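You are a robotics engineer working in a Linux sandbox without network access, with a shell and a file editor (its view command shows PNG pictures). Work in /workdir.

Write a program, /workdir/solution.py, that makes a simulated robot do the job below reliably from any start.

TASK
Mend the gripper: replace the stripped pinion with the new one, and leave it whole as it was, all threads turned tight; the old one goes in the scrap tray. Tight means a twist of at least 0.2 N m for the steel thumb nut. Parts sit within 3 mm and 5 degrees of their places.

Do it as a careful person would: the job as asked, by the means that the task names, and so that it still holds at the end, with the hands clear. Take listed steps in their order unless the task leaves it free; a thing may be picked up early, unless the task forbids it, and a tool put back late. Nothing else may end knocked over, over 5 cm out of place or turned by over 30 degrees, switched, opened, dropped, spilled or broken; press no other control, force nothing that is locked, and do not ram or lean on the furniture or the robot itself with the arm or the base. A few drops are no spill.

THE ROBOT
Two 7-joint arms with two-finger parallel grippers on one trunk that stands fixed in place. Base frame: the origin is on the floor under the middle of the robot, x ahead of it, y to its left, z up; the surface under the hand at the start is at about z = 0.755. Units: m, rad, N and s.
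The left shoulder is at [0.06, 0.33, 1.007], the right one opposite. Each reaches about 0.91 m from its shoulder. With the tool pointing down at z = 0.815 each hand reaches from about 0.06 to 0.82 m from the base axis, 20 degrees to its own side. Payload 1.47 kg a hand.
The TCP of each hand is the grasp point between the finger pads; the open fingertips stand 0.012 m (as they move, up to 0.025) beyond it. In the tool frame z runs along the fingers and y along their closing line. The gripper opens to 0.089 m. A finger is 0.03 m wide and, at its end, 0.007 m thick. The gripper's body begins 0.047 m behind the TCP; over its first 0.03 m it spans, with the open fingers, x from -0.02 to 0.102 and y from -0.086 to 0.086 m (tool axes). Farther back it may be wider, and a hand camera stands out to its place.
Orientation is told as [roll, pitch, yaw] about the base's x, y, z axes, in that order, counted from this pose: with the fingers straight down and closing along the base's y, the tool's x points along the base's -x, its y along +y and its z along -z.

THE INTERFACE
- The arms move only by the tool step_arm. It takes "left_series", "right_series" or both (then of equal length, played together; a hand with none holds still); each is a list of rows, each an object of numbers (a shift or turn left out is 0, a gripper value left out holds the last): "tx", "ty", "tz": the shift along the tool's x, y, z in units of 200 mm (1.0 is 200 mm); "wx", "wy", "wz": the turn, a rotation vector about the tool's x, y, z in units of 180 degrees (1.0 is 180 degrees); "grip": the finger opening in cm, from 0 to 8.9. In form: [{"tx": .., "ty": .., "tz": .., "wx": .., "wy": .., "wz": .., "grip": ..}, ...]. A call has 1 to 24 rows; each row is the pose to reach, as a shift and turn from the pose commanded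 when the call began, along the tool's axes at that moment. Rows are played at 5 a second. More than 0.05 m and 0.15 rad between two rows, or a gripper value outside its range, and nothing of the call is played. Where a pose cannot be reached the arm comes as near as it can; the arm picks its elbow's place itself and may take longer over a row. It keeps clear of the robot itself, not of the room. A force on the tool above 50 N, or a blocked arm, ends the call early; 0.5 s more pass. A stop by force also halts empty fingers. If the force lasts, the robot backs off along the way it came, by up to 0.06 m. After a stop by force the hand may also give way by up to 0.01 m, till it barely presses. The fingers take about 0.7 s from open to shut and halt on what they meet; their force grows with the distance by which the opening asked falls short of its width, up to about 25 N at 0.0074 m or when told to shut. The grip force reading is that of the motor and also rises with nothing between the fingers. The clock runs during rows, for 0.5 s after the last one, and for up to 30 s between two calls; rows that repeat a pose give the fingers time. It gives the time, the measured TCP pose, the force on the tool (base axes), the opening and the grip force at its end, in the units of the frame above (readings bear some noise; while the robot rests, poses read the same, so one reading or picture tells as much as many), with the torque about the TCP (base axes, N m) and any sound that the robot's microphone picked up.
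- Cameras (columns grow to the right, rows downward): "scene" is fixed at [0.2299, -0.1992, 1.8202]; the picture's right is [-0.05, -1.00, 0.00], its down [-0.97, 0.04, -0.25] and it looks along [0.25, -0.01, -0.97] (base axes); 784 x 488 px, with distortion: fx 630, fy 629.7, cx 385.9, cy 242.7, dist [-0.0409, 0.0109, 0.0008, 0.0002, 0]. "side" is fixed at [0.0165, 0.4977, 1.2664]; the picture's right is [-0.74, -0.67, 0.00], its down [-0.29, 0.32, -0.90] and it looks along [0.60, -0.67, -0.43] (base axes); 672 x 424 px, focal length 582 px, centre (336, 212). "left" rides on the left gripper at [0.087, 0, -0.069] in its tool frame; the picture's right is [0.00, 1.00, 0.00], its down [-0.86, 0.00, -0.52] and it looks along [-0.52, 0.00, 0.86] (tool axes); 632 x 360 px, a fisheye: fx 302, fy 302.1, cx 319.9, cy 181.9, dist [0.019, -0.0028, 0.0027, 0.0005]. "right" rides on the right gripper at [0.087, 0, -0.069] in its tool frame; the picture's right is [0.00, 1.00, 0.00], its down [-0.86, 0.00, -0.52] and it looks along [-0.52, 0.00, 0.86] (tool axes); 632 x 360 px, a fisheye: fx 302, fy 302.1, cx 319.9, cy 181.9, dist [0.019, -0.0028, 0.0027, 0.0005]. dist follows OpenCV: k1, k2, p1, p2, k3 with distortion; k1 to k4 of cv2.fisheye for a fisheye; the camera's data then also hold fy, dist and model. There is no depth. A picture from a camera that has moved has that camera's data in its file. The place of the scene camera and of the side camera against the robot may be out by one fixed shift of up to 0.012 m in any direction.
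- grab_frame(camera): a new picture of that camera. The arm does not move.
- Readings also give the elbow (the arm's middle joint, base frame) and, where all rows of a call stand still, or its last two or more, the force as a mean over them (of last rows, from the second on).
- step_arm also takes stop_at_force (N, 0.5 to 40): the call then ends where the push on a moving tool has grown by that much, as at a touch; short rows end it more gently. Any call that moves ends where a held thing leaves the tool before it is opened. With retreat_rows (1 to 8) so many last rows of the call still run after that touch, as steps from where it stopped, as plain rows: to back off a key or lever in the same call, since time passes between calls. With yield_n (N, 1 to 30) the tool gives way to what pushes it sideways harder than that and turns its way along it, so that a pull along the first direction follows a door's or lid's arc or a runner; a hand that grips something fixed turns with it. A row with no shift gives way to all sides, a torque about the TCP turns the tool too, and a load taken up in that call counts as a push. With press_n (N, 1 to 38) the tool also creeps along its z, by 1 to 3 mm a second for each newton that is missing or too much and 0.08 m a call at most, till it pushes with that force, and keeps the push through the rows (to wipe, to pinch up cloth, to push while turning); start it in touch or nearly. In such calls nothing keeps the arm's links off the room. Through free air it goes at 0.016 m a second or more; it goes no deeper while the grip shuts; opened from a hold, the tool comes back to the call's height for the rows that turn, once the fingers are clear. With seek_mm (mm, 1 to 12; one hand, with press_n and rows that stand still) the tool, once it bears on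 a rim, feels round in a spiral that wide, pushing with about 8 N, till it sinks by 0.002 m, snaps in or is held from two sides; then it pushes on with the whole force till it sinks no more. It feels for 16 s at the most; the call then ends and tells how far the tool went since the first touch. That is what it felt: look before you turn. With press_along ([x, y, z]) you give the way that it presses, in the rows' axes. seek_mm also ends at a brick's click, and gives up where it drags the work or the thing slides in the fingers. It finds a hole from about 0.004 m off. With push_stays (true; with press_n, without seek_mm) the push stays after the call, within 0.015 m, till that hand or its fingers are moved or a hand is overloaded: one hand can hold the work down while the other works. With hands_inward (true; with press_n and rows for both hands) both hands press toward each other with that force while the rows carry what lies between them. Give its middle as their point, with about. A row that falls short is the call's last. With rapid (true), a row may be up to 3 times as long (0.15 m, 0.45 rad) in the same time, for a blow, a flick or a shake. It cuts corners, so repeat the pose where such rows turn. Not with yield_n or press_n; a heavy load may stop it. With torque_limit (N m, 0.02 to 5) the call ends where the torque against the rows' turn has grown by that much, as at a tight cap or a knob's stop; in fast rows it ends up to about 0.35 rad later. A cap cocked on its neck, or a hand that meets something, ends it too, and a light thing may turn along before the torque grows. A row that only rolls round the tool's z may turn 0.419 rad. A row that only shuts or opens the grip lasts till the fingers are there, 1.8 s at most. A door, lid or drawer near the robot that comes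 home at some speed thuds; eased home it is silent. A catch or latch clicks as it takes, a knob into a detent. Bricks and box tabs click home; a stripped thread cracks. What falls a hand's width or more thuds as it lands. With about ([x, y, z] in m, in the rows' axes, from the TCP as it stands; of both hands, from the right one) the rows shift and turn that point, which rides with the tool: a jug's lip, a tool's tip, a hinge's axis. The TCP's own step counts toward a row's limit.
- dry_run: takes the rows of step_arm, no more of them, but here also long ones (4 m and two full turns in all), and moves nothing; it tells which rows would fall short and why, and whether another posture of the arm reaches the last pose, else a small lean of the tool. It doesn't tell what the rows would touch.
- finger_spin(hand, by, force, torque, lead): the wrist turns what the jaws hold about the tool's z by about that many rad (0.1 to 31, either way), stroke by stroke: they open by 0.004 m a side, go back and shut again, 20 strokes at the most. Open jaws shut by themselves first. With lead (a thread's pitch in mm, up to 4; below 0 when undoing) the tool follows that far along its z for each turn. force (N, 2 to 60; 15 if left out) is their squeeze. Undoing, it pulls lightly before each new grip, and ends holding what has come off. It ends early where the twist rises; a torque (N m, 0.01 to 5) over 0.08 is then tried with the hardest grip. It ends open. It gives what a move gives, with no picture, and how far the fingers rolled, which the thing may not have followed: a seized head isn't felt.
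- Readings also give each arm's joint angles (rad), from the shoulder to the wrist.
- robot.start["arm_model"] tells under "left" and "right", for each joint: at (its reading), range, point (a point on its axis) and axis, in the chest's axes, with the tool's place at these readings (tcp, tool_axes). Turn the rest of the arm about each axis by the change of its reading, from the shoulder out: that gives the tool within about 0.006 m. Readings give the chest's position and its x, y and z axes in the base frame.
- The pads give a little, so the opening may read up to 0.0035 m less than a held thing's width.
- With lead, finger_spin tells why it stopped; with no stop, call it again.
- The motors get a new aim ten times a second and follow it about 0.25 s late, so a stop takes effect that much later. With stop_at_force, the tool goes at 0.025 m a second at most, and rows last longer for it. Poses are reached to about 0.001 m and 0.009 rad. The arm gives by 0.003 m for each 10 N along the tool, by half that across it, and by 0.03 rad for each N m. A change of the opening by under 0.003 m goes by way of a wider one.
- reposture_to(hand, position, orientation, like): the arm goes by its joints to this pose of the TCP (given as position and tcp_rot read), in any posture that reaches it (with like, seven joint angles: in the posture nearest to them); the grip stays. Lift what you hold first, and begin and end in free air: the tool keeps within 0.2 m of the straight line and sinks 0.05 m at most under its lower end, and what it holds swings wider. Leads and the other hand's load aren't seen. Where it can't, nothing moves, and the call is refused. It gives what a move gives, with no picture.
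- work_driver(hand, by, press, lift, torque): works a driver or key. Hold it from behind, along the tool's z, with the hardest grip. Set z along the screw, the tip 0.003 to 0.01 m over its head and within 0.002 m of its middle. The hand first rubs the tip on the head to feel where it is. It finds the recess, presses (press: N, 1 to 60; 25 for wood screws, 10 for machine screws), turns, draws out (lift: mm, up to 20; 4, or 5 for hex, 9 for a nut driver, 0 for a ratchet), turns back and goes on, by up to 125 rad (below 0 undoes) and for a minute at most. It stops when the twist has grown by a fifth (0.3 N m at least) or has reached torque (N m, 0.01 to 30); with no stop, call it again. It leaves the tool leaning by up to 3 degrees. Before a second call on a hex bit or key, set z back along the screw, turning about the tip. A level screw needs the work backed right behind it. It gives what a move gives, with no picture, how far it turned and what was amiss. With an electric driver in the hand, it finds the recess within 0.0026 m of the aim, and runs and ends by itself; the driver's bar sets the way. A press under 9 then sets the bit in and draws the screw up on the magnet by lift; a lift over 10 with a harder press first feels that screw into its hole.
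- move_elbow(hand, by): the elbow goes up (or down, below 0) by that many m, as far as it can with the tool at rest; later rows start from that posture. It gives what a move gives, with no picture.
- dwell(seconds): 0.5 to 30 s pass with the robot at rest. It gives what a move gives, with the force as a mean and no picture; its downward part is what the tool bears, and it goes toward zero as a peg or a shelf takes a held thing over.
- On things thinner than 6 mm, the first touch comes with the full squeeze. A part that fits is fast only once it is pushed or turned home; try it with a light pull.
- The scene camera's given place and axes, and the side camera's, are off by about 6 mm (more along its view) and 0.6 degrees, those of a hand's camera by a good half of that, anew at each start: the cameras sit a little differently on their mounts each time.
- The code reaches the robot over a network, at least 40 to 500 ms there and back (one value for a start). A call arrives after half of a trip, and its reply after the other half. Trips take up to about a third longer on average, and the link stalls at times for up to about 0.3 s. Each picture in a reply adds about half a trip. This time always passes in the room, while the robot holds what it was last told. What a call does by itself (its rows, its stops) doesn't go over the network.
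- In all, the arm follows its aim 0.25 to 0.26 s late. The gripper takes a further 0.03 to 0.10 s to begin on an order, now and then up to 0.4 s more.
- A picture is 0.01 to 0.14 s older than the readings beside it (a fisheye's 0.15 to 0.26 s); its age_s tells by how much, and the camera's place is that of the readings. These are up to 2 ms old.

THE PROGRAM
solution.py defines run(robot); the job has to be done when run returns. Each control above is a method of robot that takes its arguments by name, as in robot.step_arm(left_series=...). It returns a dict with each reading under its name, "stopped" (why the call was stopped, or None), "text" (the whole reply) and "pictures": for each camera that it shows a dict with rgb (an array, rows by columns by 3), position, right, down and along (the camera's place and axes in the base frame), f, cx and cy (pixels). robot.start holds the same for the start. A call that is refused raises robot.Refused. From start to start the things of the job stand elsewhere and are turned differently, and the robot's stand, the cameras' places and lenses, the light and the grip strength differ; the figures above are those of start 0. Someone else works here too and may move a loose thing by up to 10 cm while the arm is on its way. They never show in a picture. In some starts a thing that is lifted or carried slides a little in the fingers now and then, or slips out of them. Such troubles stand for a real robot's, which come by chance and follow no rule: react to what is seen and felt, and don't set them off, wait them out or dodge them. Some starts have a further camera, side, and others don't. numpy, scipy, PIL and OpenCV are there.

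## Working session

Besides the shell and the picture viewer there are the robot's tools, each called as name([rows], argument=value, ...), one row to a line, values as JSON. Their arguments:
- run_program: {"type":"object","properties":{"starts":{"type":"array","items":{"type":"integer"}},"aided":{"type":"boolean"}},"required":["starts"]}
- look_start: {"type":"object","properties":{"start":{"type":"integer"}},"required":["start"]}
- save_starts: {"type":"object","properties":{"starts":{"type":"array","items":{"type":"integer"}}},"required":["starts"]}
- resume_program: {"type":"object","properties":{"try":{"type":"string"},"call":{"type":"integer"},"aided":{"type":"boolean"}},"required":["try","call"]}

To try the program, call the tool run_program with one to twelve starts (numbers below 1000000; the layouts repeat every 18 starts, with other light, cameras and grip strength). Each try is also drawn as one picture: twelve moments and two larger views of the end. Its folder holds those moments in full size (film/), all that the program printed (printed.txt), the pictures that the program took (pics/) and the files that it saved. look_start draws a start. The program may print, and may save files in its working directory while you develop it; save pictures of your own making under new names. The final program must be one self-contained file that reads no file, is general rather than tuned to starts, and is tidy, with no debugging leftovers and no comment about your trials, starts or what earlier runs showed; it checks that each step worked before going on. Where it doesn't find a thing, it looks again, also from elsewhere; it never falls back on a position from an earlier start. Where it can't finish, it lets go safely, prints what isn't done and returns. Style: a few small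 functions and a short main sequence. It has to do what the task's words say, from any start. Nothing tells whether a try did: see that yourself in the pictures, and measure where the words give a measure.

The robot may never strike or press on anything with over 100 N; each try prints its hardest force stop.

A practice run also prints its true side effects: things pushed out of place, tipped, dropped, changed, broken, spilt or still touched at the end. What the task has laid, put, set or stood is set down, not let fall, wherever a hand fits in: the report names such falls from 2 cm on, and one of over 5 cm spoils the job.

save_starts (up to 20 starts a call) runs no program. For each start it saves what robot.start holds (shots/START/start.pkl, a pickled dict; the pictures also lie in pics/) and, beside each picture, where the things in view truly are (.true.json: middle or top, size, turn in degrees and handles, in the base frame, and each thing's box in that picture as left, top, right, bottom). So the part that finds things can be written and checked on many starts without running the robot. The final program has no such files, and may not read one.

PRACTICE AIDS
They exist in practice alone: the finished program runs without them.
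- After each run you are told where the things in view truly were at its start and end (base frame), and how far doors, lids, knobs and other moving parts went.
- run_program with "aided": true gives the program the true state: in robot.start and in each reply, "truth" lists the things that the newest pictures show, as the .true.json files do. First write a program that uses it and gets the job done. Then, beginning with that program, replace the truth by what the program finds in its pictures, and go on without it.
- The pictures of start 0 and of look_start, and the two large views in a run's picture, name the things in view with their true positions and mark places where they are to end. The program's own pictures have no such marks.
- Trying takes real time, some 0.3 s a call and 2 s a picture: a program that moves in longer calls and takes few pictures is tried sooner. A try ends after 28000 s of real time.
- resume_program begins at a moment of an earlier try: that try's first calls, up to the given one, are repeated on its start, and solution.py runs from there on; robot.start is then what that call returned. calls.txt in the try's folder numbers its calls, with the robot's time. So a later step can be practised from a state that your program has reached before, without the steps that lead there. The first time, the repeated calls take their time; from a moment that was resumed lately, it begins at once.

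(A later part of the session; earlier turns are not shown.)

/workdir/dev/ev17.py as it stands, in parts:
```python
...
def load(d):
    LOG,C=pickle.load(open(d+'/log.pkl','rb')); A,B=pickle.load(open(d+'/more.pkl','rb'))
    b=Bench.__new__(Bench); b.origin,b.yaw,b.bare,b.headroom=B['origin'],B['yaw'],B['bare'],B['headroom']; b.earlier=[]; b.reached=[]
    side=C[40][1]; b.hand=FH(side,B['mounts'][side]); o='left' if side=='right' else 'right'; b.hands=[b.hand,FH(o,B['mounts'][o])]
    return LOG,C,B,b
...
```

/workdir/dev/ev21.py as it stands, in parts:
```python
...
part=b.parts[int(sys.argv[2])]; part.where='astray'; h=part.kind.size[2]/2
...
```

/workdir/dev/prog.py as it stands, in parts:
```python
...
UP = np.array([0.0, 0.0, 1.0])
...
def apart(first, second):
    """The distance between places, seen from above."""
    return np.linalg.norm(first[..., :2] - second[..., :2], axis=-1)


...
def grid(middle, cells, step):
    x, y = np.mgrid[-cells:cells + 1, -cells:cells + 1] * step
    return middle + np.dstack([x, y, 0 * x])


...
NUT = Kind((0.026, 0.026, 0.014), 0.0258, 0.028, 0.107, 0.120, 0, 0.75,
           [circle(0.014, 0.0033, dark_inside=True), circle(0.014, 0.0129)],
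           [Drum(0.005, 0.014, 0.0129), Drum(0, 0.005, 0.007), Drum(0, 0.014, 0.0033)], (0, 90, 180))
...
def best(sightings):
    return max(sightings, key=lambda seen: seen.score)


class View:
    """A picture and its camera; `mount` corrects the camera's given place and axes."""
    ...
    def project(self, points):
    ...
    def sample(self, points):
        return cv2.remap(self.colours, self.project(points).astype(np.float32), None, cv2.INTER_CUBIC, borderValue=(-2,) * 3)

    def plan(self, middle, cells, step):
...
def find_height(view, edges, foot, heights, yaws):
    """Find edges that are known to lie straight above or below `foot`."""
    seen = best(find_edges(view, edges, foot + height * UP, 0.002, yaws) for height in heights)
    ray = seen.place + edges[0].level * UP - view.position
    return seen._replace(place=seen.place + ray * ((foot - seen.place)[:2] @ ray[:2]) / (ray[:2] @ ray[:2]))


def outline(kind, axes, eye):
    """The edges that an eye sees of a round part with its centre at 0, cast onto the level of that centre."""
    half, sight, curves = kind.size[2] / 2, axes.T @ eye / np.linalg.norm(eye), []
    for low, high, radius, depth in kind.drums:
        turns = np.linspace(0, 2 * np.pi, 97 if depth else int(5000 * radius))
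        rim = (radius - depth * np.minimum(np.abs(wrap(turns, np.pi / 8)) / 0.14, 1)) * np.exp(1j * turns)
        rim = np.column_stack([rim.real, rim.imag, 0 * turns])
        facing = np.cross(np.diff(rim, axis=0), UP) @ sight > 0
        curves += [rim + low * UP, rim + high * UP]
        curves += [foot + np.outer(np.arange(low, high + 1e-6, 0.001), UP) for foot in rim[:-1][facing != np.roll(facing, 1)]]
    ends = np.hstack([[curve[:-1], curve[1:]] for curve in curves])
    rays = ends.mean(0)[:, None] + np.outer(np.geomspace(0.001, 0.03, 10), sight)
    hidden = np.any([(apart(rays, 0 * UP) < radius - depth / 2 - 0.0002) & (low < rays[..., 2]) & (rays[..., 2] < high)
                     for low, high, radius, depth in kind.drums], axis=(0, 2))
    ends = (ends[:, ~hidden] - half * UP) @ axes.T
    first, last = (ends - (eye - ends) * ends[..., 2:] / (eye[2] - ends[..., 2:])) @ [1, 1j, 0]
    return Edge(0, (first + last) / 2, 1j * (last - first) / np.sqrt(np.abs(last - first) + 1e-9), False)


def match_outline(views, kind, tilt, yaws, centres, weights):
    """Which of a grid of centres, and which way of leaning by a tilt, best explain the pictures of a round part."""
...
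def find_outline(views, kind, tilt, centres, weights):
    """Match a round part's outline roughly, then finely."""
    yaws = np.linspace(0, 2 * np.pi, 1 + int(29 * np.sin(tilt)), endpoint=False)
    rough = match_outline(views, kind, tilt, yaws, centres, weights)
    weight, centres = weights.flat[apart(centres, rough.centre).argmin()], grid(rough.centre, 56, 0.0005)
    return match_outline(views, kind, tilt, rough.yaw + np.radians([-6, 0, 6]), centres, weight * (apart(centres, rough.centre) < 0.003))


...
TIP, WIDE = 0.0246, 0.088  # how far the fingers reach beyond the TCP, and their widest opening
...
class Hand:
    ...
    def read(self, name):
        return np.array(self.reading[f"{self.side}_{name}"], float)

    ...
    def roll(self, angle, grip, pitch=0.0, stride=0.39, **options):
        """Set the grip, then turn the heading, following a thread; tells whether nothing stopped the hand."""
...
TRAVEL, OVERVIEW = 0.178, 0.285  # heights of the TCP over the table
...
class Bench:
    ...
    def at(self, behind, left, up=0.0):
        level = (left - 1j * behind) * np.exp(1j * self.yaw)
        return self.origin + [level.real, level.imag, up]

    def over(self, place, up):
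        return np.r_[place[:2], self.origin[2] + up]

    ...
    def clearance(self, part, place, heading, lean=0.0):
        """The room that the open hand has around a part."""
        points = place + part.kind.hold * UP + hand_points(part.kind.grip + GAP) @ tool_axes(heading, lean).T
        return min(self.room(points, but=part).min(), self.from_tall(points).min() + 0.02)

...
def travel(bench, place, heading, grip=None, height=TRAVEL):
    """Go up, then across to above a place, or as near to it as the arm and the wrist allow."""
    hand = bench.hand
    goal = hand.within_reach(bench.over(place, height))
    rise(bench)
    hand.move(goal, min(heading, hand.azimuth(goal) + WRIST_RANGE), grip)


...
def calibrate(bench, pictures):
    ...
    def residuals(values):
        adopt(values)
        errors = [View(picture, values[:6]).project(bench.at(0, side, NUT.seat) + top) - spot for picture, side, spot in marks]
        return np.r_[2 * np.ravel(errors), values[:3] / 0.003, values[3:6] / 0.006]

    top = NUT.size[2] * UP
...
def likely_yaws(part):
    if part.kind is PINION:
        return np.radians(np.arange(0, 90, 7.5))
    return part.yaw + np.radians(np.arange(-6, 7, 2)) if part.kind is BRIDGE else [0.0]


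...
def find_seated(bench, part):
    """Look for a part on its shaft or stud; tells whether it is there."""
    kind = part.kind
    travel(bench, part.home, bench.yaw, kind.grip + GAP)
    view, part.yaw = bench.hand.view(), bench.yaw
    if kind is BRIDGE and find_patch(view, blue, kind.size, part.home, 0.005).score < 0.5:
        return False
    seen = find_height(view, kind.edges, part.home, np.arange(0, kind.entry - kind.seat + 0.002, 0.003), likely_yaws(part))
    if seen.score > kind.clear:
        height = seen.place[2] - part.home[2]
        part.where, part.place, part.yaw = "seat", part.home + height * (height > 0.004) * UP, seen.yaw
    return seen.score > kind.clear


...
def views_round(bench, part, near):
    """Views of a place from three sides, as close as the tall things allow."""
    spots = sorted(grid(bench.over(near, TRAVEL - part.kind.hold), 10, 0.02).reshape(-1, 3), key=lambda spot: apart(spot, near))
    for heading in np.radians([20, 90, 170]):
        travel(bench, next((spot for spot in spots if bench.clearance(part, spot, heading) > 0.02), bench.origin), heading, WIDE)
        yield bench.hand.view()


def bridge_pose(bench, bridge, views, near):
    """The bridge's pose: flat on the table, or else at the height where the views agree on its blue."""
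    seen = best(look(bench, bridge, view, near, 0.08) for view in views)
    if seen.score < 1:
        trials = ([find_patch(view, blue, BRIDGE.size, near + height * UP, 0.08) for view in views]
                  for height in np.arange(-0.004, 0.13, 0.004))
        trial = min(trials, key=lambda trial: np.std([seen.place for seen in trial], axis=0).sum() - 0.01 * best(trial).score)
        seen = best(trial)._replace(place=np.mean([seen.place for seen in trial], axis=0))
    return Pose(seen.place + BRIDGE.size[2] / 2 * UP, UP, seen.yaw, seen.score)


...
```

```bash
cd /workdir; sed -n 830,1260p dev/prog.py
```

```text
    if kind is BRIDGE:
        return bridge_pose(bench, part, views, bench.over(near, 0))
    for view, (behind, left, (width, length, top)), side in product(views, JAWS, (1, -1)):
        view.blank(block(bench.at(behind, side * left, UNDER_JAWS), bench.yaw, (width, length, top - UNDER_JAWS)))
    places = grid(bench.over(near, 0), 52, 0.001)
    under, beside = (bench.ground(places, margin, but=part, jaws=False) for margin in (-0.002, kind.size[0] / 2))
    close = apart(places, near) < 0.026
    for degrees, level in product((0, 20, 40, 65, 90, 120, 150, 180), np.unique(under[close].round(3))):
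        tilt = np.radians(degrees)
        height = level + max(drum.radius * np.sin(tilt) + (kind.size[2] / 2 - end) * np.cos(tilt) for drum in kind.drums for end in drum[:2])
        possible = close & (height > under + 0.004) & (level < beside + 0.002) & ((beside > level + 0.002) | (degrees in kind.rests))
        if degrees <= max(kind.rests) and possible.any():
            poses.append(find_outline(views, kind, tilt, places + height * UP, possible * (1 - (apart(places, near) / 0.055) ** 2)))
    return best(poses)


def find_stray(bench, part):
    """The pose of a part that has fallen or was tipped: where it should be, or else where something has changed.

    The pose has no axis where something shows, but too little of it to tell how it lies.
    """
    least, poses = 0.55 * part.kind.clear, []
    pose = find_pose(bench, part, part.place) if part.where == "astray" else None
    if not pose or pose.score < least:
        for change in changes(bench):
            with suppress(Trouble):
                travel(bench, bench.origin, LEFT)
                pose = find_pose(bench, part, change.place)
                if pose.score < least:
                    height = bench.ground(change.place, 0, but=part, jaws=False) + part.kind.size[2] / 2
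                    pose = Pose(change.place + height * UP, None, 0.0, 0.5 * least)
                poses.append(pose._replace(score=pose.score * change.score ** 2 * 0.7 ** bench.tries(pose.centre)))
        if not poses:
            raise Trouble(f"the {part.name} is not to be seen")
        pose = best(poses)
    part.where, part.place = "astray", bench.over(pose.centre, 0)
    return pose


# Handling a part

def holds(hand):
    """Whether something is in the closed fingers; where they feel little, they shut to make sure."""
    if hand.read("gripper_force") < 1.5:
        hand.grip(0)
    return hand.read("gripper_width") > 0.005


def check_held(hand, part):
    if not holds(hand) or abs(hand.read("gripper_width") - part.kind.grip) > 0.0022:
        raise Trouble(f"the {part.name} is not held as it should be")


def reach_for(bench, part, heading):
    """Put the open fingers round a part."""
    hand, goal = bench.hand, part.place + part.kind.hold * UP
    hand.settle(goal + (part.kind.size[2] + 0.003) * UP, heading)
    if hand.feel(goal[2], force=5):
        raise Trouble(f"the fingers met something at the {part.name}")
    hand.settle(goal)


def close_on(hand, firmly=False):
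    """Grip firmly to set a part straight, then only as hard as it takes to carry it."""
    hand.grip(0)
    if not firmly:
        hand.grip(max(hand.read("gripper_width") - 0.0015, 0))


def lift(bench, part, height):
    """Draw a part up by feel."""
    if bench.hand.feel(height, force=9):
        raise Trouble(f"the {part.name} did not come up with the hand")


def carry(bench, part, place, heading, down_to=None):
    """Raise the held part, turn it and take it straight to above a place, low over the things on the way."""
    hand = bench.hand
    if hand.lean:
        rise(bench)
    points = np.vstack([hand_points(part.kind.grip), block(part.offset, -part.turn, (*part.kind.size[:2], 0))])
    start, turned, end = np.r_[hand.aim, hand.heading], np.r_[hand.aim, heading], np.r_[place, heading]
    way = np.linspace(turned, end, 4 + 3 * int(apart(turned, end) / 0.033))
    way[:, 2] = ndimage.maximum_filter1d(bench.lowest(points, way), 7)
    way[:, 2] = np.minimum(np.maximum.accumulate(way[:, 2]), np.maximum.accumulate(way[::-1, 2])[::-1])
    start[2] = way[0, 2] = max(way[0, 2], bench.lowest(points, np.linspace(start, turned, 12)).max())
    hand.move(np.r_[place[:2], down_to or way[-1, 2]], heading, via=[start, *way[::3]])


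def set_down(bench, part, spot, heading=LEFT, lean=0.0):
    """Lower the held part onto a spot by feel and let it go; a lean of the hand tips it over."""
    hand, level = bench.hand, spot[2] + part.offset[2]
    carry(bench, part, spot, heading, down_to=level + 0.015)
    bench.bare &= apart(grid(bench.origin, MAP_CELLS, MAP_STEP), spot) > 0.01
    hand.tilt(lean)
    if not (hand.feel(spot[2] + 0.015, force=3, stride=0.003) and holds(hand)) or hand.position[2] > level + 0.008:
        raise Trouble(f"the {part.name} did not come to stand")
    width = hand.read("gripper_width")
    hand.grip(width + GAP)
    part.where, part.place, part.yaw = "astray", spot, heading
    if part.kind is BRIDGE and width < 0.015:
        hand.move(bench.over(hand.aim, TIP + 0.022))
        hand.play(hand.line(hand.aim + 0.02 * towards(heading + LEFT), stride=0.004), stop_at_force=5)
    rise(bench)


def cheapest(plans):
    return min(plans, key=lambda plan: plan[0])[1] if plans else None


def tipped(pose, heading, lean):
    """The lean of the hand that stands a part upright, once it is taken with this heading and lean."""
    return lean + np.arctan2(pose.axis @ towards(heading) + 0.01, pose.axis[2])


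def plan_grasp(bench, part, pose):
    """The place, heading, lean and opening that put the fingers round a part in any pose, best across its tilt."""
    kind, hand, plans = part.kind, bench.hand, []
    drum = kind.drums[0] if pose.axis[2] > 0.85 else max(kind.drums, key=lambda drum: drum.radius)
    middle = pose.centre + pose.axis * (drum.low + drum.high - kind.size[2]) / 2
    if kind is BRIDGE:
        headings, leans, shifts, deeper = hand.headings(middle, pose.yaw, 2), [0], [0, 0.04, -0.04], 0.015
    else:
        headings = np.r_[hand.headings(middle, pose.yaw, 24), hand.headings(middle, bench.yaw, 4)]
        leans, shifts, deeper = np.radians([-10, 0, 25, 45]), [0.002, 0.011, -0.009], 0
    for heading, lean, shift, gap in product(headings, leans, shifts, (GAP, GAP / 2)):
        axes = tool_axes(heading, lean)
        askew = abs(pose.axis @ axes[:, 1])
        opening = 2 * drum.radius * np.linalg.norm(np.cross(pose.axis, axes[:, 1])) + kind.size[2] * askew + gap
        place = middle + axes @ [shift, 0, 0.005 - TIP]
        points = place + np.vstack([hand_points(opening), block(TIP * UP, 0, (0.03, opening, 0))]) @ axes.T
        raised, safe = (np.max(bench.origin[2] + bench.ground(points, margin, but=part) + 0.001 - points[:, 2])
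                        for margin in (0.001, 0.005))
        aside = bench.from_tall(points).min()
        if raised < 0.007 and aside > -0.035 and hand.reaches(place - WRIST * (axes[:, 2] + UP)):
            left_over = abs(tipped(pose, heading, lean) - np.clip(tipped(pose, heading, lean), 0, MOST_LEAN))
            cost = max(raised, 0) + 0.3 * max(safe, 0) + 0.1 * abs(shift) + max(-0.02 - aside, 0) - gap
            cost += 0.004 * askew + 0.003 * left_over + 0.002 * abs(lean) + 0.0002 * abs(heading - LEFT)
            plans.append((cost, (place + max(raised, -deeper) * UP, heading, lean, opening)))
    return cheapest(plans)


def move_stray(bench, part, pose, place, heading, lean, opening):
    """Take a part as it lies and set it down on a free spot, tipped towards upright."""
    hand = bench.hand
    travel(bench, place, heading, opening)
    hand.tilt(lean)
    hand.move(bench.over(place, TRAVEL))
    if not hand.feel(place[2] + 0.03, force=5):
        hand.settle(place + 0.03 * UP)
        hand.feel(place[2], force=4, stride=0.003)
    if hand.position[2] > pose.centre[2] + TIP + 0.01:
        raise Trouble(f"the fingers met something at the {part.name}")
    close_on(hand, firmly=part.kind is BRIDGE)
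    if not holds(hand):
        part.where = "lost"
        raise Trouble(f"the fingers missed the {part.name}")
    lift(bench, part, hand.position[2] + 0.02)
    part.where, part.offset, part.turn = "hand", (TIP + 0.6 * part.kind.size[0]) * UP, 0.0
    heading, lean = -hand.sign * LEFT, np.clip(tipped(pose, heading, lean), 0, MOST_LEAN)
    set_down(bench, part, bench.free_spot(part, {hand, bench.hands[0]}, heading, lean), heading, lean)


def plan_drag(bench, part, pose):
    """The place and heading at which shut fingers bear on a cramped part, and the shift that draws it into the open."""
    hand, plans = bench.hand, []
    body, top = block(pose.centre, pose.yaw, (*part.kind.size[:2], 0)), pose.centre + (part.kind.size[2] / 2 + TIP) * UP
    for way in bench.yaw + np.radians(np.arange(0, 360, 30)):
        path = np.outer(np.linspace(0, 0.07, 8), towards(way))[:, None]
        gain = np.minimum(bench.room(body + path, but=part).min(axis=1), 0.03)
        for heading, shift in product(hand.headings(top, bench.yaw, 8), np.linspace(-0.016, 0.016, 17)):
            place = top + shift * towards(heading)
            points = place + path + hand_points(0) @ tool_axes(heading).T
            if gain[0] < 0.015 and gain[-1] > gain[0] and hand.reaches(place + path[-1, 0]):
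                room = min(bench.room(points, but=part).min(), bench.from_tall(points).min() + 0.035)
                if room > 0.0015:
                    plans.append((abs(shift) - min(room, 0.003) - 0.3 * gain.mean(), (place, heading, path[-1, 0])))
    return cheapest(plans)


def drag(bench, part, pose, place, heading, shift):
    """Press on a part with the shut fingers and draw it along."""
    hand = bench.hand
    travel(bench, place, heading, grip=0)
    hand.feel(place[2] + 0.035, force=5)
    hand.settle(place + 0.035 * UP)
    part.where = "lost"
    if not hand.feel(pose.centre[2] + TIP - 0.002, force=2, stride=0.002) or hand.position[2] > place[2] + 0.02:
        raise Trouble(f"the fingers do not bear on the {part.name}")
    hand.play(hand.line(hand.aim) * 2 + hand.line(hand.aim + shift, stride=0.0045), press_n=7, stop_at_force=15)
    part.where, part.place = "astray", part.place + shift
    hand.move(hand.aim + 0.01 * UP)
    rise(bench)


def recover(bench, part):
    """Move and tip a part until it stands upright, free and within reach."""
    for room in (0.03, *repeat(0.002, 5)):
        use(bench, bench.hands[0])
        pose = find_stray(bench, part)
        if pose.axis is not None and pose.axis[2] > 0.99:
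            view = next(views_round(bench, part, part.place))
            if accept(bench, part, look(bench, part, view, part.place, 0.012)) and bench.handy(part, room):
                part.where = "table"
                return
        use(bench, min(bench.hands, key=lambda hand: apart(pose.centre, hand.within_reach(pose.centre)).round(3)))
        grasp, pull = pose.axis is not None and plan_grasp(bench, part, pose), plan_drag(bench, part, pose)
        bench.reached.append(pose.centre)
        if grasp and (not pull or bench.tries(pose.centre) % 2):
            move_stray(bench, part, pose, *grasp)
        elif pull:
            drag(bench, part, pose, *pull)
        else:
            raise Trouble(f"the fingers cannot get at the {part.name}")
    raise Trouble(f"the {part.name} does not stay upright")


def approach_loose(bench, part):
    """Find a loose part and look at it closely; gives the heading to take it with."""
    if part.where == "table" and find_loose(bench, part) and not bench.handy(part):
        part.where = "astray"
    if part.where != "table":
        recover(bench, part)
    heading = bench.best_heading(part)
    travel(bench, part.place, heading, part.kind.grip + GAP)
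    bench.hand.move(part.place + (part.kind.hold + 0.045) * UP)
    if not accept(bench, part, look(bench, part, bench.hand.view(), part.place, 0.01)):
        raise Trouble(f"the {part.name} is no longer there")
    return heading


def take(bench, part):
    """Take a part from its seat, or else from wherever it lies, and see how it sits in the fingers."""
    use(bench, bench.hands[0])
    hand, kind = bench.hand, part.kind
    if part.where in ("seat", "lost"):
        find_seated(bench, part)
    reach_for(bench, part, bench.yaw if part.where == "seat" else approach_loose(bench, part))
    if part.where == "seat" and kind is NUT:
        unscrew(bench, part)
    close_on(hand)
    check_held(hand, part)
    seen = find_edges(hand.view(), kind.edges[:2], part.place, 0.005, [part.yaw])
    part.offset = hand.axes.T @ ((seen.place if seen.score > 0.5 else part.place) - hand.position)
    part.turn = part.yaw - hand.heading
    if part.where == "seat":
        lift(bench, part, bench.origin[2] + kind.entry + kind.hold - 0.002)
    part.where = "hand"


def lay_aside(bench, part):
    set_down(bench, part, bench.free_spot(part, [bench.hand]))
    part.where = "table"


def scrap(bench, part):
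    hand = bench.hand
    for _ in range(3):
        expected = bench.tray.place
        carry(bench, part, hand.within_reach(bench.over(expected, TRAVEL)), LEFT)
        if not find_tray(bench, [hand.view()], expected, 0.14, 0.15) and \
                not find_tray(bench, views_from(bench, OVERVIEWS), bench.origin, 0.4, 0.4):
            raise Trouble("the scrap tray is not to be seen")
        if apart(bench.tray.place, expected) < 0.01:
            break
    spot = hand.within_reach(bench.tray.place)
    if apart(spot, bench.tray.place) > 0.035:
        raise Trouble("the scrap tray is out of reach")
    set_down(bench, part, spot + TRAY_FLOOR * UP)
    view, part.where = hand.view(), "table"
    if not (find_tray(bench, [view], spot, 0.14, 0.15) and accept(bench, part, look(bench, part, view, part.place, 0.02))
            and bench.in_tray(part.place)):
        raise Trouble(f"the {part.name} is not seen in the tray")


def turn_nut(bench, nut, angle, **options):
    """Turn a nut stroke by stroke, undoing above 0, and end open; gives how far it went until the twist stopped it."""
    hand, turned = bench.hand, 0.0
    low, high = np.radians(18), min(np.radians(198), hand.azimuth(nut.home) + WRIST_RANGE)
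    start, end = (low, high) if angle > 0 else (high, low)
    while turned < abs(angle):
        before = hand.heading
        stopped = not hand.roll(end - before, 0, PITCH, **options)
        turned += abs(hand.heading - before)
        check_held(hand, nut)
        hand.roll(start - hand.heading, NUT.grip + 0.008)
        if stopped:
            return turned
    return np.inf


def unscrew(bench, nut):
    free = nut.home + THREAD * UP
    turn_nut(bench, nut, 2 * np.pi * (min(THREAD, max(free[2] - nut.place[2], 0) + PITCH) / PITCH + 0.3))
    nut.place = free
    bench.hand.settle(free + NUT.hold * UP, bench.yaw)


def screw_tight(bench, nut):
    """Run a nut down, then turn it slowly past the twist that counts as tight."""
    hand = bench.hand
    hand.grip(NUT.grip + 0.008)
    hand.settle(nut.home + (THREAD + NUT.hold) * UP)
    turns = turn_nut(bench, nut, -2 * np.pi * (THREAD / PITCH + 3), torque_limit=0.15) / (2 * np.pi)
    if not THREAD / PITCH - 1.5 < turns < np.inf:
        raise Trouble(f"the {nut.name} does not run down its thread")
    for _ in range(3):
        hand.settle(nut.home + NUT.hold * UP)
        hand.grip(0)
        tight = not hand.roll(-0.9, 0, stride=0.04, torque_limit=0.24)
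        check_held(hand, nut)
        if tight:
            hand.roll(-0.4, 0, stride=0.04)
            return
        hand.roll(0.9, NUT.grip + 0.008)
    print(f"The {nut.name} is down, but the fingers slip on it before it is surely tight.")


def press_home(hand, part, level):
    """Lower a part onto its shaft or stud, feeling for the hole and wiggling it where it sticks."""
    kind = part.kind
    hand.feel(level - 0.004, force=6)
    for _ in range(4):
        short = hand.position[2] - level
        if short < 0.002 or not holds(hand):
            break
        if short > kind.entry - kind.seat - (THREAD if kind is NUT else 0) - 0.006:
            hand.play([np.r_[hand.aim, hand.heading]] * 2, press_n=10, seek_mm=5)
        else:
            sway = np.radians(8 if kind is PINION else 2.5) * np.sin(np.linspace(0, 2 * np.pi, 21)[1:])
            hand.play([np.r_[hand.aim, hand.heading + turn] for turn in sway], press_n=8)
    check_held(hand, part)
    if hand.position[2] > level + 0.002:
        raise Trouble(f"the {part.name} does not go home")


def fit(bench, part):
    hand, kind = bench.hand, part.kind
    heading = bench.yaw - wrap(part.turn, kind.symmetry) if kind.symmetry else bench.yaw
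    if heading > hand.azimuth(part.home) + WRIST_RANGE - 0.15:
        heading -= kind.symmetry
    carry(bench, part, part.home, heading)
    check_held(hand, part)
    seen = find_height(hand.view(), kind.edges[:2], hand.position + hand.axes @ part.offset,
                       (0, -0.003, -0.006), [hand.heading + part.turn])
    if seen.score < 0.6:
        raise Trouble(f"the {part.name} sits askew in the fingers")
    offset = hand.axes.T @ (seen.place - hand.position)
    hand.settle(bench.over(part.home, kind.entry + 0.004) - tool_axes(hand.heading) @ offset)
    hand.grip(0)
    press_home(hand, part, part.home[2] + offset[2] + (THREAD if kind is NUT else 0))
    part.where, part.place = "seat", part.home
    if kind is NUT:
        screw_tight(bench, part)
    hand.grip(kind.grip + GAP - 0.003)
    if not find_seated(bench, part) or part.place[2] > part.home[2]:
        raise Trouble(f"the {part.name} is not seen on its seat")


def let_go(bench, part):
    """Free the hand after a trouble: set down what it still carries, or note that this was lost."""
    hand = bench.hand
    hand.adopt(bench.robot.dwell(seconds=1))
    if part.where == "hand" and holds(hand):
        return set_down(bench, part, bench.free_spot(part, [hand]))
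    if part.where in ("hand", "seat"):
        part.where = "lost"
    hand.grip(max(part.kind.grip + GAP, hand.read("gripper_width") + 0.006 * (hand.read("gripper_force") > 1.5)))
    rise(bench)


def transfer(bench, part, put):
    """Take a part and put it somewhere, starting afresh after a trouble, and with a closer look after the second."""
    for attempt in range(8):
        try:
            if attempt:
                let_go(bench, part)
            if attempt > 1 and part.where == "table":
                part.where = "astray"
            take(bench, part)
            return put(bench, part)
        except (Trouble, bench.robot.Refused) as trouble:
            print(f"Starting afresh, as {trouble}.")
    let_go(bench, part)
    raise Trouble(f"the {part.name} could not be moved")


def run(robot):
    bench, steps = Bench(robot), None
    try:
        survey(bench)
        left, right, bridge, sleeve, old, new = bench.parts
        steps = [(part, lay_aside) for part in (left, right, bridge, sleeve)] + [(old, scrap)]
        steps += [(part, fit) for part in (new, sleeve, bridge, right, left)]
        while steps:
            transfer(bench, *steps[0])
            if steps.pop(0) == (bridge, lay_aside):
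                use(bench, bench.hands[0])
                bench.earlier.append(edge_maps(bench, views_from(bench, ALL_VIEWS, WIDE)))
        travel(bench, bench.at(-0.1, 0), LEFT, height=OVERVIEW)
        print("All steps are done.")
    except (Trouble, robot.Refused) as trouble:
        undone = "everything" if steps is None else ", ".join(f"{put.__name__} the {part.name}" for part, put in steps)
        print(f"Stopped, as {trouble}. Not done: {undone or 'drawing the hand back'}.")
```

```bash
cd /workdir; sed -n 380,398p runs/036_start7/notes.txt | cut -c1-260; echo ------; sed -n 668,686p runs/036_start12/notes.txt | cut -c1-260
```

```text
[ 400  804.2]           PIC 101
[ 402  807.4]           PIC 102
[ 403  807.4]           = find_patch <[0.4222, 0.1386, 0.7552] yaw 90.0 s 0.76>  
[ 403  807.4]           = find_patch <[0.4282, 0.1346, 0.7552] yaw 0.0 s 0.00>  
[ 403  807.4]           = find_patch <[0.4282, 0.1386, 0.7552] yaw 90.0 s 0.99>  
[ 403  807.4]           = find_tray True  
[ 403  807.4]         < find_pose <[0.4232, -0.0154, 0.7677] tilt 65 yaw 0 s 0.27> TRUE [-52, -88, -6] tilt 0 [-22, -23, -6] tilt 180 cpu 2.9
[ 403  807.4]       < find_stray <[0.4002, -0.0274, 0.7622] tilt -1 yaw 0 s 0.02>  cpu 4.2
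[ 403  807.4]       > use right
[ 403  807.4]       = plan_drag [0.4002, -0.0114, 0.7938] -1.5717 [-0.0349, 0.0607, 0.0]  cpu 6.0
[ 403  807.4]       > drag right nut(astray [0.4002, -0.0274, 0.7552] 90) <[0.4002, -0.0274, 0.7622] tilt -1 yaw 0 s 0.02> [0.4002, -0.0114, 0.7938] -1.5717 [-0.0349, 0.0607, 0.0]
[ 409  833.6]         = settle None err [-0.2, -0.3, -0.0] 
[ 409  838.4]         STOP [0.4001, -0.0104, 0.791] stopped in row 21 (right hand): the force on the tool changed by as much as was asked; the commanded pose now 
[ 410  840.4]         STOP [0.3995, -0.0082, 0.7903] stopped in row 7 (right hand): the force on the tool passed its limit at 50 N (the readings are from after the
[ 413  843.0]       > use right
[ 413  843.0]       > find_stray right nut(astray [0.3652, 0.0332, 0.7552] 90)
[ 413  843.0]         > find_pose right nut(astray [0.3652, 0.0332, 0.7552] 90) [0.3652, 0.0332, 0.7552]
[ 414  846.8]           PIC 103
[ 416  849.8]           PIC 104
------
[ 629 1268.0]           = bridge_pose <[0.5272, 0.0135, 0.7715] tilt 0 yaw 30 s 0.71>  cpu 12.6
[ 629 1268.0]         < find_pose <[0.5272, 0.0135, 0.7715] tilt 0 yaw 30 s 0.71> TRUE [-5, 10, -7] tilt 22 cpu 12.8
[ 629 1268.0]       < find_stray <[0.5232, 0.0235, 0.7635] tilt 0 yaw 25 s 0.40>  cpu 34.9
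[ 630 1285.9]       PIC 152
[ 631 1285.9]       = look <[0.5206, 0.0231, 0.755] yaw 27.6 s 0.76>  
[ 631 1285.9]       = accept True bridge(astray [0.5206, 0.0231, 0.755] 28) TRUE off [1.4, -0.1, 4.5] yaw -153.0 tilt 22 
[ 631 1285.9]       = best_heading 0.4821  
[ 631 1285.9]       > use right
[ 631 1285.9]       = plan_grasp [0.487, 0.0066, 0.788] 0.4363 0 0.0425  
[ 631 1285.9]       = plan_drag [0.5232, 0.0235, 0.7926] 1.5692 [-0.07, 0.0001, 0.0]  
[ 631 1285.9]       > move_stray bridge(astray [0.5206, 0.0231, 0.755] 28) <[0.5232, 0.0235, 0.7635] tilt 0 yaw 25 s 0.40> [0.487, 0.0066, 0.788] 0.4363 0 0.0425
[ 636 1298.2]         = settle None err [-0.1, -0.3, -0.0] 
[ 637 1302.3]         STOP [0.4854, 0.0061, 0.7884] stopped in row 1 (right hand): the force on the tool passed its limit at 50 N (the readings are from after the
[ 638 1302.3]         = close_on None w 0.0001 F 17.3 at [0.4854, 0.0061, 0.7884] 
[ 638 1302.3]         TROUBLE move_stray the fingers missed the bridge
[ 638 1302.3]       TROUBLE recover the fingers missed the bridge
[ 638 1302.3]     TROUBLE approach_loose the fingers missed the bridge
[ 638 1302.3]   TROUBLE take the fingers missed the bridge
[ 638 1302.3] AGAIN bridge the fingers missed the bridge
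```

```bash
cd /workdir; ls runs/036_start7 runs/036_start12; grep -rn -i "hardest" runs/036_start7 runs/036_start12 --include=*.txt | cut -c1-250 | head; awk 'length>120 {print FILENAME": "FNR": "length}' dev/prog.py; cat dev/spy.py | head -120
```

```text
runs/036_start12:
calls.txt
film
film.png
log.pkl
more.pkl
notes.txt
pics
printed.txt
solution.py

runs/036_start7:
calls.txt
film
film.png
log.pkl
more.pkl
notes.txt
pics
printed.txt
solution.py
dev/prog.py: 161: 125
dev/prog.py: 259: 126
dev/prog.py: 287: 137
dev/prog.py: 666: 127
dev/prog.py: 789: 123
dev/prog.py: 809: 128
dev/prog.py: 811: 129
dev/prog.py: 821: 126
dev/prog.py: 839: 141
dev/prog.py: 840: 133
dev/prog.py: 842: 132
dev/prog.py: 1100: 121


# ---- dev only ----
import pickle, time, traceback
LOG, CALLS, AIMS, DEPTH, SNAPS = [], [], [], [0], []
STATE = {'t': 0, 'truth': []}
def note(*a):
    with open('notes.txt', 'a') as f: print(f"[{len(CALLS):4d} {STATE['t']:6.1f}]" + '  ' * DEPTH[0], *a, file=f)

class Spy:
    def __init__(s, robot):
        s.r = robot; s.start = robot.start; s.Refused = robot.Refused; s.last = robot.start
    def __getattr__(s, name):
        def call(**kw):
            try:
                r = getattr(s.r, name)(**kw)
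            except s.Refused as e:
                note('REFUSED', name, str(e)[:200]); raise
            if name != 'grab_frame': s.last = r; STATE['t'] = r['t']
            side = 'left' if 'left_series' in kw or kw.get('hand') == 'left' or kw.get('camera') == 'left' else 'right'
            if name == 'dwell' and STATE.get('bench') and STATE['bench'].hand: side = STATE['bench'].hand.side
            p = np.array(s.last[side + '_position']); line = []
            if r.get('stopped'): note('STOP', np.round(p, 4).tolist(), r['stopped'][:110])
            if 'heard:' in r.get('text', ''): note('HEARD', r['text'].split('heard:')[1].split('\n')[0])
            for o in r.get('truth', []):
                if 'centre' not in o or o['name'] in ('gripper leaflet', 'milk jug'): continue
                line.append((o['name'], *np.round(o['centre'], 4).tolist(), o.get('yaw'), o.get('tilt')))
            if line: STATE['truth'] = line
            if name == 'grab_frame':
                LOG.append(dict(r['pictures'][kw['camera']], tag=STATE.get('tag'), part=STATE.get('part'), p=p, rot=s.last[side + '_tcp_rot'], truth=r.get('truth'), side=kw['camera'], call=len(CALLS)))
                note('PIC', len(LOG) - 1)
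            CALLS.append((name, side, {k: v for k, v in kw.items() if not k.endswith('series')}, s.last['t'], p, s.last[side + '_tcp_rot'], s.last[side + '_gripper_width'], s.last[side + '_contact_force'], r.get('stopped'), line, s.last[side + '_elbow']))
            AIMS.append(({k: v for k, v in kw.items() if k.endswith('series')}, r.get('text'), s.last[side + '_joint angles']))
            return r
        return call

def brief(v):
    if isinstance(v, Sighting): return f'<{np.round(v.place, 4).tolist()} yaw {np.degrees(v.yaw):.1f} s {v.score:.2f}>'
    if isinstance(v, Pose): return f'<{np.round(v.centre, 4).tolist()} tilt {-1 if v.axis is None else np.degrees(np.arccos(np.clip(v.axis[2], -1, 1))):.0f} yaw {np.degrees(v.yaw):.0f} s {v.score:.2f}>'
    if isinstance(v, (list, tuple)): return ' '.join(map(brief, v[:4]))
    if isinstance(v, Part): return f'{v.name}({v.where} {np.round(v.place, 4).tolist()} {np.degrees(v.yaw):.0f})'
    if isinstance(v, np.ndarray) and v.size <= 6: return str(np.round(v, 4).tolist())
    if isinstance(v, (float, np.floating)): return f'{v:.4f}'
    if isinstance(v, (bool, np.bool_, int, str)) or v is None: return str(v)
    if isinstance(v, Hand): return v.side
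    return getattr(v, '__name__', '')

TRUE = {'left nut': 'steel thumb nut', 'right nut': 'steel thumb nut', 'bridge': 'bearing bridge', 'sleeve': 'bronze sleeve', 'new pinion': 'pinion', 'stripped pinion': 'stripped pinion'}
def truth_of(part):
    c = [l for l in STATE.get('truth', []) if l[0] == TRUE[part.name]]
    if not c: return ''
    l = min(c, key=lambda l: np.linalg.norm(np.array(l[1:3]) - part.place[:2]))
    return f'TRUE off {np.round(1000 * (np.array(l[1:4]) - part.kind.size[2] / 2 * UP - part.place), 1).tolist()} yaw {l[4]} tilt {l[5]}'

def trace(owner, name, enter=True, only_top=False):
    f = owner[name] if isinstance(owner, dict) else getattr(owner, name)
    def g(*a, **k):
        if only_top and STATE.get('quiet'): return f(*a, **k)
        for x in a:
            if isinstance(x, Bench): STATE['bench'] = x
            if isinstance(x, Part): STATE['part'] = x.name
        args = ' '.join(filter(None, map(brief, a)))
        if enter: note('>', name, args); DEPTH[0] += 1; old = STATE.get('tag'); STATE['tag'] = name
        if only_top: STATE['quiet'] = True
        t0 = time.process_time()
        try:
            r = f(*a, **k)
        except Trouble as e:
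            note('TROUBLE', name, e); raise
        finally:
            if name in ('changes', 'edge_maps'): SNAPS.append((name, len(LOG), [(p.name, p.where, p.place.copy(), p.yaw) for p in a[0].parts], tuple(a[0].tray), STATE.get('part'), STATE.get('truth')))
            if only_top: STATE['quiet'] = False
            if enter: DEPTH[0] -= 1; STATE['tag'] = old
        more = ''
        if name in ('accept', 'find_seated', 'set_down'): more = brief(a[1]) + ' ' + truth_of(a[1])
        if name == 'find_pose': more = 'TRUE ' + ' '.join(f'{np.round(1000 * (np.array(l[1:4]) - r.centre)).astype(int).tolist()} tilt {l[5]}' for l in STATE['truth'] if l[0] == TRUE[a[1].name])
        if name == 'calibrate': more = f'mount {np.round(1000 * a[0].hand.mount, 1).tolist()} origin {brief(a[0].origin)} yaw {np.degrees(a[0].yaw):.2f}'
        if name in ('take', 'fit'): more = f'offset {brief(a[1].offset)} turn {np.degrees(a[1].turn):.1f}'
        if name in ('close_on', 'carry', 'lift'): h = STATE['bench'].hand; more = f"w {h.read('gripper_width')} F {h.read('gripper_force')} at {brief(h.position)}"
        if name == 'settle': more = f'err {np.round(1000 * (a[0].position - a[1]), 1).tolist()}'
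        if name == 'press_home': more = f'short {1000 * (a[0].position[2] - a[2]):.1f}'
        if r is not None or more: note('<' if enter else '=', name, brief(r), more, f'cpu {time.process_time() - t0:.1f}' if time.process_time() - t0 > 1 else '')
        return r
    g.__name__ = name
    if isinstance(owner, dict): owner[name] = g
    else: setattr(owner, name, g)

for n in 'recover find_stray move_stray drag changes find_pose survey find_gripper measure_table search find_loose find_seated reach_for lift carry hand_over approach_loose take set_down lay_aside scrap turn_nut unscrew screw_tight press_home fit let_go transfer use'.split():
    if n in globals(): trace(globals(), n)
for n in 'find_tray accept close_on plan_grasp plan_drag'.split(): trace(globals(), n, False)
trace(globals(), 'calibrate', False, True)
for n in 'bridge_pose look find_height find_edges find_patch'.split(): trace(globals(), n, False, True)
trace(globals(), 'edge_maps')
for n in 'best_heading free_spot'.split(): trace(Bench, n, False)
trace(Hand, 'settle', False)

real_run = run
def run(robot):
    try:
        real_run(Spy(robot))
    except BaseException:
        note(traceback.format_exc()); raise
    finally:
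        pickle.dump((LOG, CALLS), open('log.pkl', 'wb'))
        b = STATE.get('bench')
        pickle.dump((AIMS, b and dict(snaps=SNAPS, origin=b.origin, yaw=b.yaw, bare=b.bare, headroom=b.headroom, tray=b.tray and tuple(b.tray), mounts={h.side: h.mount for h in b.hands})), open('more.pkl', 'wb'))
```

```bash
cd /workdir; python3 - <<'E'
import pickle
for s,c in ((7,409),(12,636)):
    A,_=pickle.load(open(f'runs/036_start{s}/more.pkl','rb'))
    for i in range(c-1,c+2):
        print(s,i,[ (k,len(v), v[0], v[-1]) for k,v in A[i][0].items()]); print(A[i][1][:900]); print()
E
```

```text
7 408 [('right_series', 2, {'tx': -0.0010399007010266747, 'ty': -0.0009423469534371915, 'tz': 0.003849999999999687, 'wx': 0.0, 'wy': 0.0, 'wz': 0.0}, {'tx': -0.0010399007010266747, 'ty': -0.0009423469534371915, 'tz': 0.003849999999999687, 'wx': 0.0, 'wy': 0.0, 'wz': 0.0})]
t: 833.6
left_position: [0.3003, 0.5499, 1.1499]
left_tcp_rot: [0.0, -0.003, -1.642]
left_contact_force: [-1.2, 0.4, -0.8]
left_moment: [0.01, 0.04, -0.03]
left_gripper_width: 0.0889
left_gripper_force: 0.1
left_joint angles: [-0.703, -0.466, -0.028, 1.957, -0.01, 1.655, 0.77]
left_elbow: [-0.0069, 0.2776, 1.2921]
right_position: [0.4, -0.0117, 0.8288]
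right_tcp_rot: [0.001, 0.002, 1.571]
right_contact_force: [-0.2, 0.5, 0.3]
right_moment: [0.02, -0.01, -0.01]
right_gripper_width: 0.0001
right_gripper_force: 21.4
right_joint angles: [0.312, 0.213, 0.445, 2.236, -0.14, 0.719, 2.426]
right_elbow: [0.1582, -0.274, 1.2845]
right joints allow a turn about the tool's z of: [0.698, -6.109]
chest position: [0.0, -0.0001, 1.0069]
chest axes: [[1.0, 0.0, 0.0], [0.0, 1.0, 0.0], [0.0, 0.0, 1.0]]

7 409 [('right_series', 22, {'tx': 0.0, 'ty': -1.224646799147354e-18, 'tz': 0.010000000000000009, 'wx': 0.0, 'wy': 0.0, 'wz': 0.0}, {'tx': 0.0, 'ty': -2.694222958124172e-17, 'tz': 0.21999999999999964, 'wx': 0.0, 'wy': 0.0, 'wz': 0.0})]
t: 838.4
left_position: [0.3003, 0.5499, 1.1499]
left_tcp_rot: [0.0, -0.003, -1.642]
left_contact_force: [-0.5, -0.1, 0.4]
left_moment: [0.02, 0.0, 0.0]
left_gripper_width: 0.0889
left_gripper_force: 0.0
left_joint angles: [-0.703, -0.466, -0.028, 1.957, -0.01, 1.655, 0.77]
left_elbow: [-0.0069, 0.2776, 1.2921]
right_position: [0.4001, -0.0104, 0.791]
right_tcp_rot: [0.0, 0.0, 1.571]
right_contact_force: [-0.6, 0.1, -0.9]
right_moment: [-0.01, -0.04, -0.03]
right_gripper_width: 0.0001
right_gripper_force: 21.7
right_joint angles: [0.342, 0.304, 0.408, 2.25, -0.208, 0.621, 2.475]
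right_elbow: [0.1775, -0.2658, 1.2742]
right joints allow a turn about the tool's z of: [0.698, -6.109]
chest position: [0.0, -0.0001, 1.0069]
chest axes: [[1.0, 0.0, 0.0], [0.0, 1.0, 0.0], [0.0, 0.0, 1.0]]
stopped in row 21 (right hand): the force on the tool changed by as much as was asked; the commanded pose n

7 410 [('right_series', 21, {'tx': 0.0, 'ty': 0.0, 'tz': 0.0, 'wx': 0.0, 'wy': 0.0, 'wz': 0.0}, {'tx': -0.3031088913245536, 'ty': 0.17500000000000004, 'tz': 2.1431318985078686e-17, 'wx': 0.0, 'wy': 0.0, 'wz': 0.0})]
t: 840.4
left_position: [0.3004, 0.5499, 1.1499]
left_tcp_rot: [0.0, -0.003, -1.642]
left_contact_force: [0.4, -0.7, 0.3]
left_moment: [0.03, 0.01, 0.0]
left_gripper_width: 0.0889
left_gripper_force: 0.0
left_joint angles: [-0.703, -0.466, -0.028, 1.957, -0.009, 1.655, 0.77]
left_elbow: [-0.0069, 0.2776, 1.2921]
right_position: [0.3995, -0.0082, 0.7903]
right_tcp_rot: [-0.016, -0.002, 1.566]
right_contact_force: [0.4, -0.6, 0.1]
right_moment: [0.01, -0.05, 0.01]
right_gripper_width: 0.0001
right_gripper_force: 0.1
right_joint angles: [0.356, 0.302, 0.401, 2.258, -0.222, 0.602, 2.499]
right_elbow: [0.1767, -0.2667, 1.2741]
right joints allow a turn about the tool's z of: [0.698, -6.109]
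chest position: [0.0, -0.0001, 1.0069]
chest axes: [[1.0, 0.0, 0.0], [0.0, 1.0, 0.0], [0.0, 0.0, 1.0]]
stops so far: 1, the hardest at 50 N
stopped in row 7 (right hand): the force on the tool passed its l

12 635 [('right_series', 2, {'tx': 0.0, 'ty': -1.836970198721507e-19, 'tz': 0.00150000000000039, 'wx': 0.0, 'wy': 0.0, 'wz': 0.0}, {'tx': 0.0, 'ty': -1.836970198721507e-19, 'tz': 0.00150000000000039, 'wx': 0.0, 'wy': 0.0, 'wz': 0.0})]
t: 1298.2
left_position: [0.3001, 0.5501, 1.1499]
left_tcp_rot: [0.0, -0.003, -1.644]
left_contact_force: [0.7, 0.2, -1.0]
left_moment: [0.02, -0.02, 0.02]
left_gripper_width: 0.0887
left_gripper_force: 0.0
left_joint angles: [-0.707, -0.466, -0.026, 1.958, -0.009, 1.653, 0.766]
left_elbow: [-0.0038, 0.2786, 1.2906]
right_position: [0.4869, 0.0063, 0.818]
right_tcp_rot: [-0.002, -0.003, -2.709]
right_contact_force: [-0.8, 0.4, -0.6]
right_moment: [-0.01, -0.01, -0.03]
right_gripper_width: 0.0422
right_gripper_force: 0.1
right_joint angles: [0.365, 0.454, 0.33, 1.918, -0.194, 0.803, 0.365]
right_elbow: [0.218, -0.2509, 1.2486]
right joints allow a turn about the tool's z of: [3.491, -3.84]
chest position: [0.0001, 0.0001, 1.0068]
chest axes: [[1.0, 0.0, 0.0], [0.0, 1.0, 0.0], [0.0, 0.0, 1.0]]

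12 636 [('right_series', 11, {'tx': 0.0, 'ty': -1.8369701987210315e-18, 'tz': 0.015000000000000013, 'wx': 0.0, 'wy': 0.0, 'wz': 0.0}, {'tx': 0.0, 'ty': -1.8369701987210245e-17, 'tz': 0.14999999999999958, 'wx': 0.0, 'wy': 0.0, 'wz': 0.0})]
t: 1301.0
left_position: [0.3001, 0.5501, 1.1499]
left_tcp_rot: [0.0, -0.003, -1.644]
left_contact_force: [0.7, -0.4, 0.5]
left_moment: [0.02, 0.02, 0.02]
left_gripper_width: 0.0887
left_gripper_force: 0.0
left_joint angles: [-0.707, -0.466, -0.026, 1.958, -0.009, 1.653, 0.766]
left_elbow: [-0.0038, 0.2786, 1.2906]
right_position: [0.4865, 0.0068, 0.7885]
right_tcp_rot: [-0.002, -0.003, -2.709]
right_contact_force: [-0.2, 0.2, -1.0]
right_moment: [0.01, 0.03, 0.04]
right_gripper_width: 0.0422
right_gripper_force: 0.1
right_joint angles: [0.379, 0.51, 0.312, 1.927, -0.22, 0.74, 0.382]
right_elbow: [0.2267, -0.2443, 1.2378]
right joints allow a turn about the tool's z of: [3.491, -3.84]
chest position: [0.0001, 0.0001, 1.0068]
chest axes: [[1.0, 0.0, 0.0], [0.0, 1.0, 0.0], [0.0, 0.0, 1.0]]

12 637 [('right_series', 1, {'grip': 0}, {'grip': 0})]
t: 1302.3
left_position: [0.3001, 0.5501, 1.1499]
left_tcp_rot: [0.0, -0.003, -1.646]
left_contact_force: [-0.6, 0.2, 0.1]
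left_mean force: [0.03, -0.26, -0.12]
left_moment: [0.01, -0.01, -0.03]
left_gripper_width: 0.0887
left_gripper_force: 0.1
left_joint angles: [-0.707, -0.466, -0.026, 1.958, -0.009, 1.653, 0.766]
left_elbow: [-0.0038, 0.2786, 1.2906]
right_position: [0.4854, 0.0061, 0.7884]
right_tcp_rot: [-0.002, -0.003, -2.707]
right_contact_force: [0.2, 0.3, 0.7]
right_mean force: [-0.58, -0.82, 2.77]
right_moment: [-0.03, 0.02, 0.01]
right_gripper_width: 0.0001
right_gripper_force: 17.3
right_joint angles: [0.377, 0.508, 0.312, 1.934, -0.22, 0.737, 0.382]
right_elbow: [0.2257, -0.2475, 1.2365]
right joints allow a turn about the tool's z of: [3.491, -3.84]
chest position: [0.0001, 0.0001, 1.0068]
chest axes: [[1.0, 0.0, 0.0], [0.0, 1.0, 0.0], [0.0, 0.0, 1.0]]
stops so far: 1, the
```

```bash
cd /workdir; python3 - <<'E'
s=open('dev/prog.py').read()
def rep(a,b):
    global s
    assert s.count(a)==1,(s.count(a),a)
    s=s.replace(a,b)
rep('''        return cv2.remap(self.colours, self.project(points).astype(np.float32), None, cv2.INTER_CUBIC, borderValue=(-2,) * 3)
''','''        spots = self.project(points).astype(np.float32)
        return cv2.remap(self.colours, spots, None, cv2.INTER_CUBIC, borderValue=(-2,) * 3)
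''')
rep('''        curves += [rim + low * UP, rim + high * UP]
        curves += [foot + np.outer(np.arange(low, high + 1e-6, 0.001), UP) for foot in rim[:-1][facing != np.roll(facing, 1)]]
''','''        side = np.outer(np.arange(low, high + 1e-6, 0.001), UP)
        curves += [rim + low * UP, rim + high * UP, *(foot + side for foot in rim[:-1][facing != np.roll(facing, 1)])]
''')
rep('''    return match_outline(views, kind, tilt, rough.yaw + np.radians([-6, 0, 6]), centres, weight * (apart(centres, rough.centre) < 0.003))
''','''    weights = weight * (apart(centres, rough.centre) < 0.003)
    return match_outline(views, kind, tilt, rough.yaw + np.radians([-6, 0, 6]), centres, weights)
''')
rep('''        errors = [View(picture, values[:6]).project(bench.at(0, side, NUT.seat) + top) - spot for picture, side, spot in marks]
''','''        errors = [View(picture, values[:6]).project(bench.at(0, side, NUT.seat) + top) - spot
                  for picture, side, spot in marks]
''')
rep('''    seen = find_height(view, kind.edges, part.home, np.arange(0, kind.entry - kind.seat + 0.002, 0.003), likely_yaws(part))
''','''    heights = np.arange(0, kind.entry - kind.seat + 0.002, 0.003)
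    seen = find_height(view, kind.edges, part.home, heights, likely_yaws(part))
''')
rep('''    spots = sorted(grid(bench.over(near, TRAVEL - part.kind.hold), 10, 0.02).reshape(-1, 3), key=lambda spot: apart(spot, near))
    for heading in np.radians([20, 90, 170]):
        travel(bench, next((spot for spot in spots if bench.clearance(part, spot, heading) > 0.02), bench.origin), heading, WIDE)
''','''    spots = grid(bench.over(near, TRAVEL - part.kind.hold), 10, 0.02).reshape(-1, 3)
    spots = sorted(spots, key=lambda spot: apart(spot, near))
    for heading in np.radians([20, 90, 170]):
        roomy = (spot for spot in spots if bench.clearance(part, spot, heading) > 0.02)
        travel(bench, next(roomy, bench.origin), heading, WIDE)
''')
rep('''        trial = min(trials, key=lambda trial: np.std([seen.place for seen in trial], axis=0).sum() - 0.01 * best(trial).score)
''','''        trial = min(trials, key=lambda trial: np.std([s.place for s in trial], axis=0).sum() - 0.01 * best(trial).score)
''')
rep('''        tilt = np.radians(degrees)
        height = level + max(drum.radius * np.sin(tilt) + (kind.size[2] / 2 - end) * np.cos(tilt) for drum in kind.drums for end in drum[:2])
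        possible = close & (height > under + 0.004) & (level < beside + 0.002) & ((beside > level + 0.002) | (degrees in kind.rests))
        if degrees <= max(kind.rests) and possible.any():
            poses.append(find_outline(views, kind, tilt, places + height * UP, possible * (1 - (apart(places, near) / 0.055) ** 2)))
''','''        tilt = np.radians(degrees)
        height = level + max(drum.radius * np.sin(tilt) + (kind.size[2] / 2 - end) * np.cos(tilt)
                             for drum in kind.drums for end in drum[:2])
        steady = (level < beside + 0.002) & ((beside > level + 0.002) | (degrees in kind.rests))
        weights = (close & steady & (height > under + 0.004)) * (1 - (apart(places, near) / 0.055) ** 2)
        if degrees <= max(kind.rests) and weights.any():
            poses.append(find_outline(views, kind, tilt, places + height * UP, weights))
''')
open('dev/prog.py','w').write(s)
E
awk 'length>120 {print FILENAME": "FNR": "length": "$0}' dev/prog.py; python3 -c "import ast;ast.parse(open('/workdir/dev/prog.py').read())"; cat dev/ev21.py | head -50
```

```text
dev/prog.py: 1108: 121:     if not (find_tray(bench, [view], spot, 0.14, 0.15) and accept(bench, part, look(bench, part, view, part.place, 0.02))
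"""offline: coverage of grasp and drag round the fixture"""
import sys; sys.path.insert(0,'/workdir/dev')
from ev17 import *
import time
LOG,C,B,b=load('/workdir/runs/'+sys.argv[1]); setstate(b,B['snaps'][0])
for p in b.parts: p.where='gone' if p.name in ('new pinion','left nut') else p.where
part=b.parts[int(sys.argv[2])]; part.where='astray'; h=part.kind.size[2]/2
t0=time.time()
for u in np.arange(-.06,-.125,-.02):
    row=''
    for v in np.arange(.0,.07,.006):
        pl=b.at(u,v); pose=Pose(pl+h*UP,UP,0,1)
        g,d=plan_grasp(b,part,pose),plan_drag(b,part,pose)
        row+=f" {'G' if g else '-'}"+(f"{np.degrees(np.arctan2(d[2][1],d[2][0])):4.0f}/{1000*apart(d[0],pl):<2.0f}" if d else '   -   ')
    print(f'{u:6.2f}',row,flush=True)
print(time.time()-t0)
```

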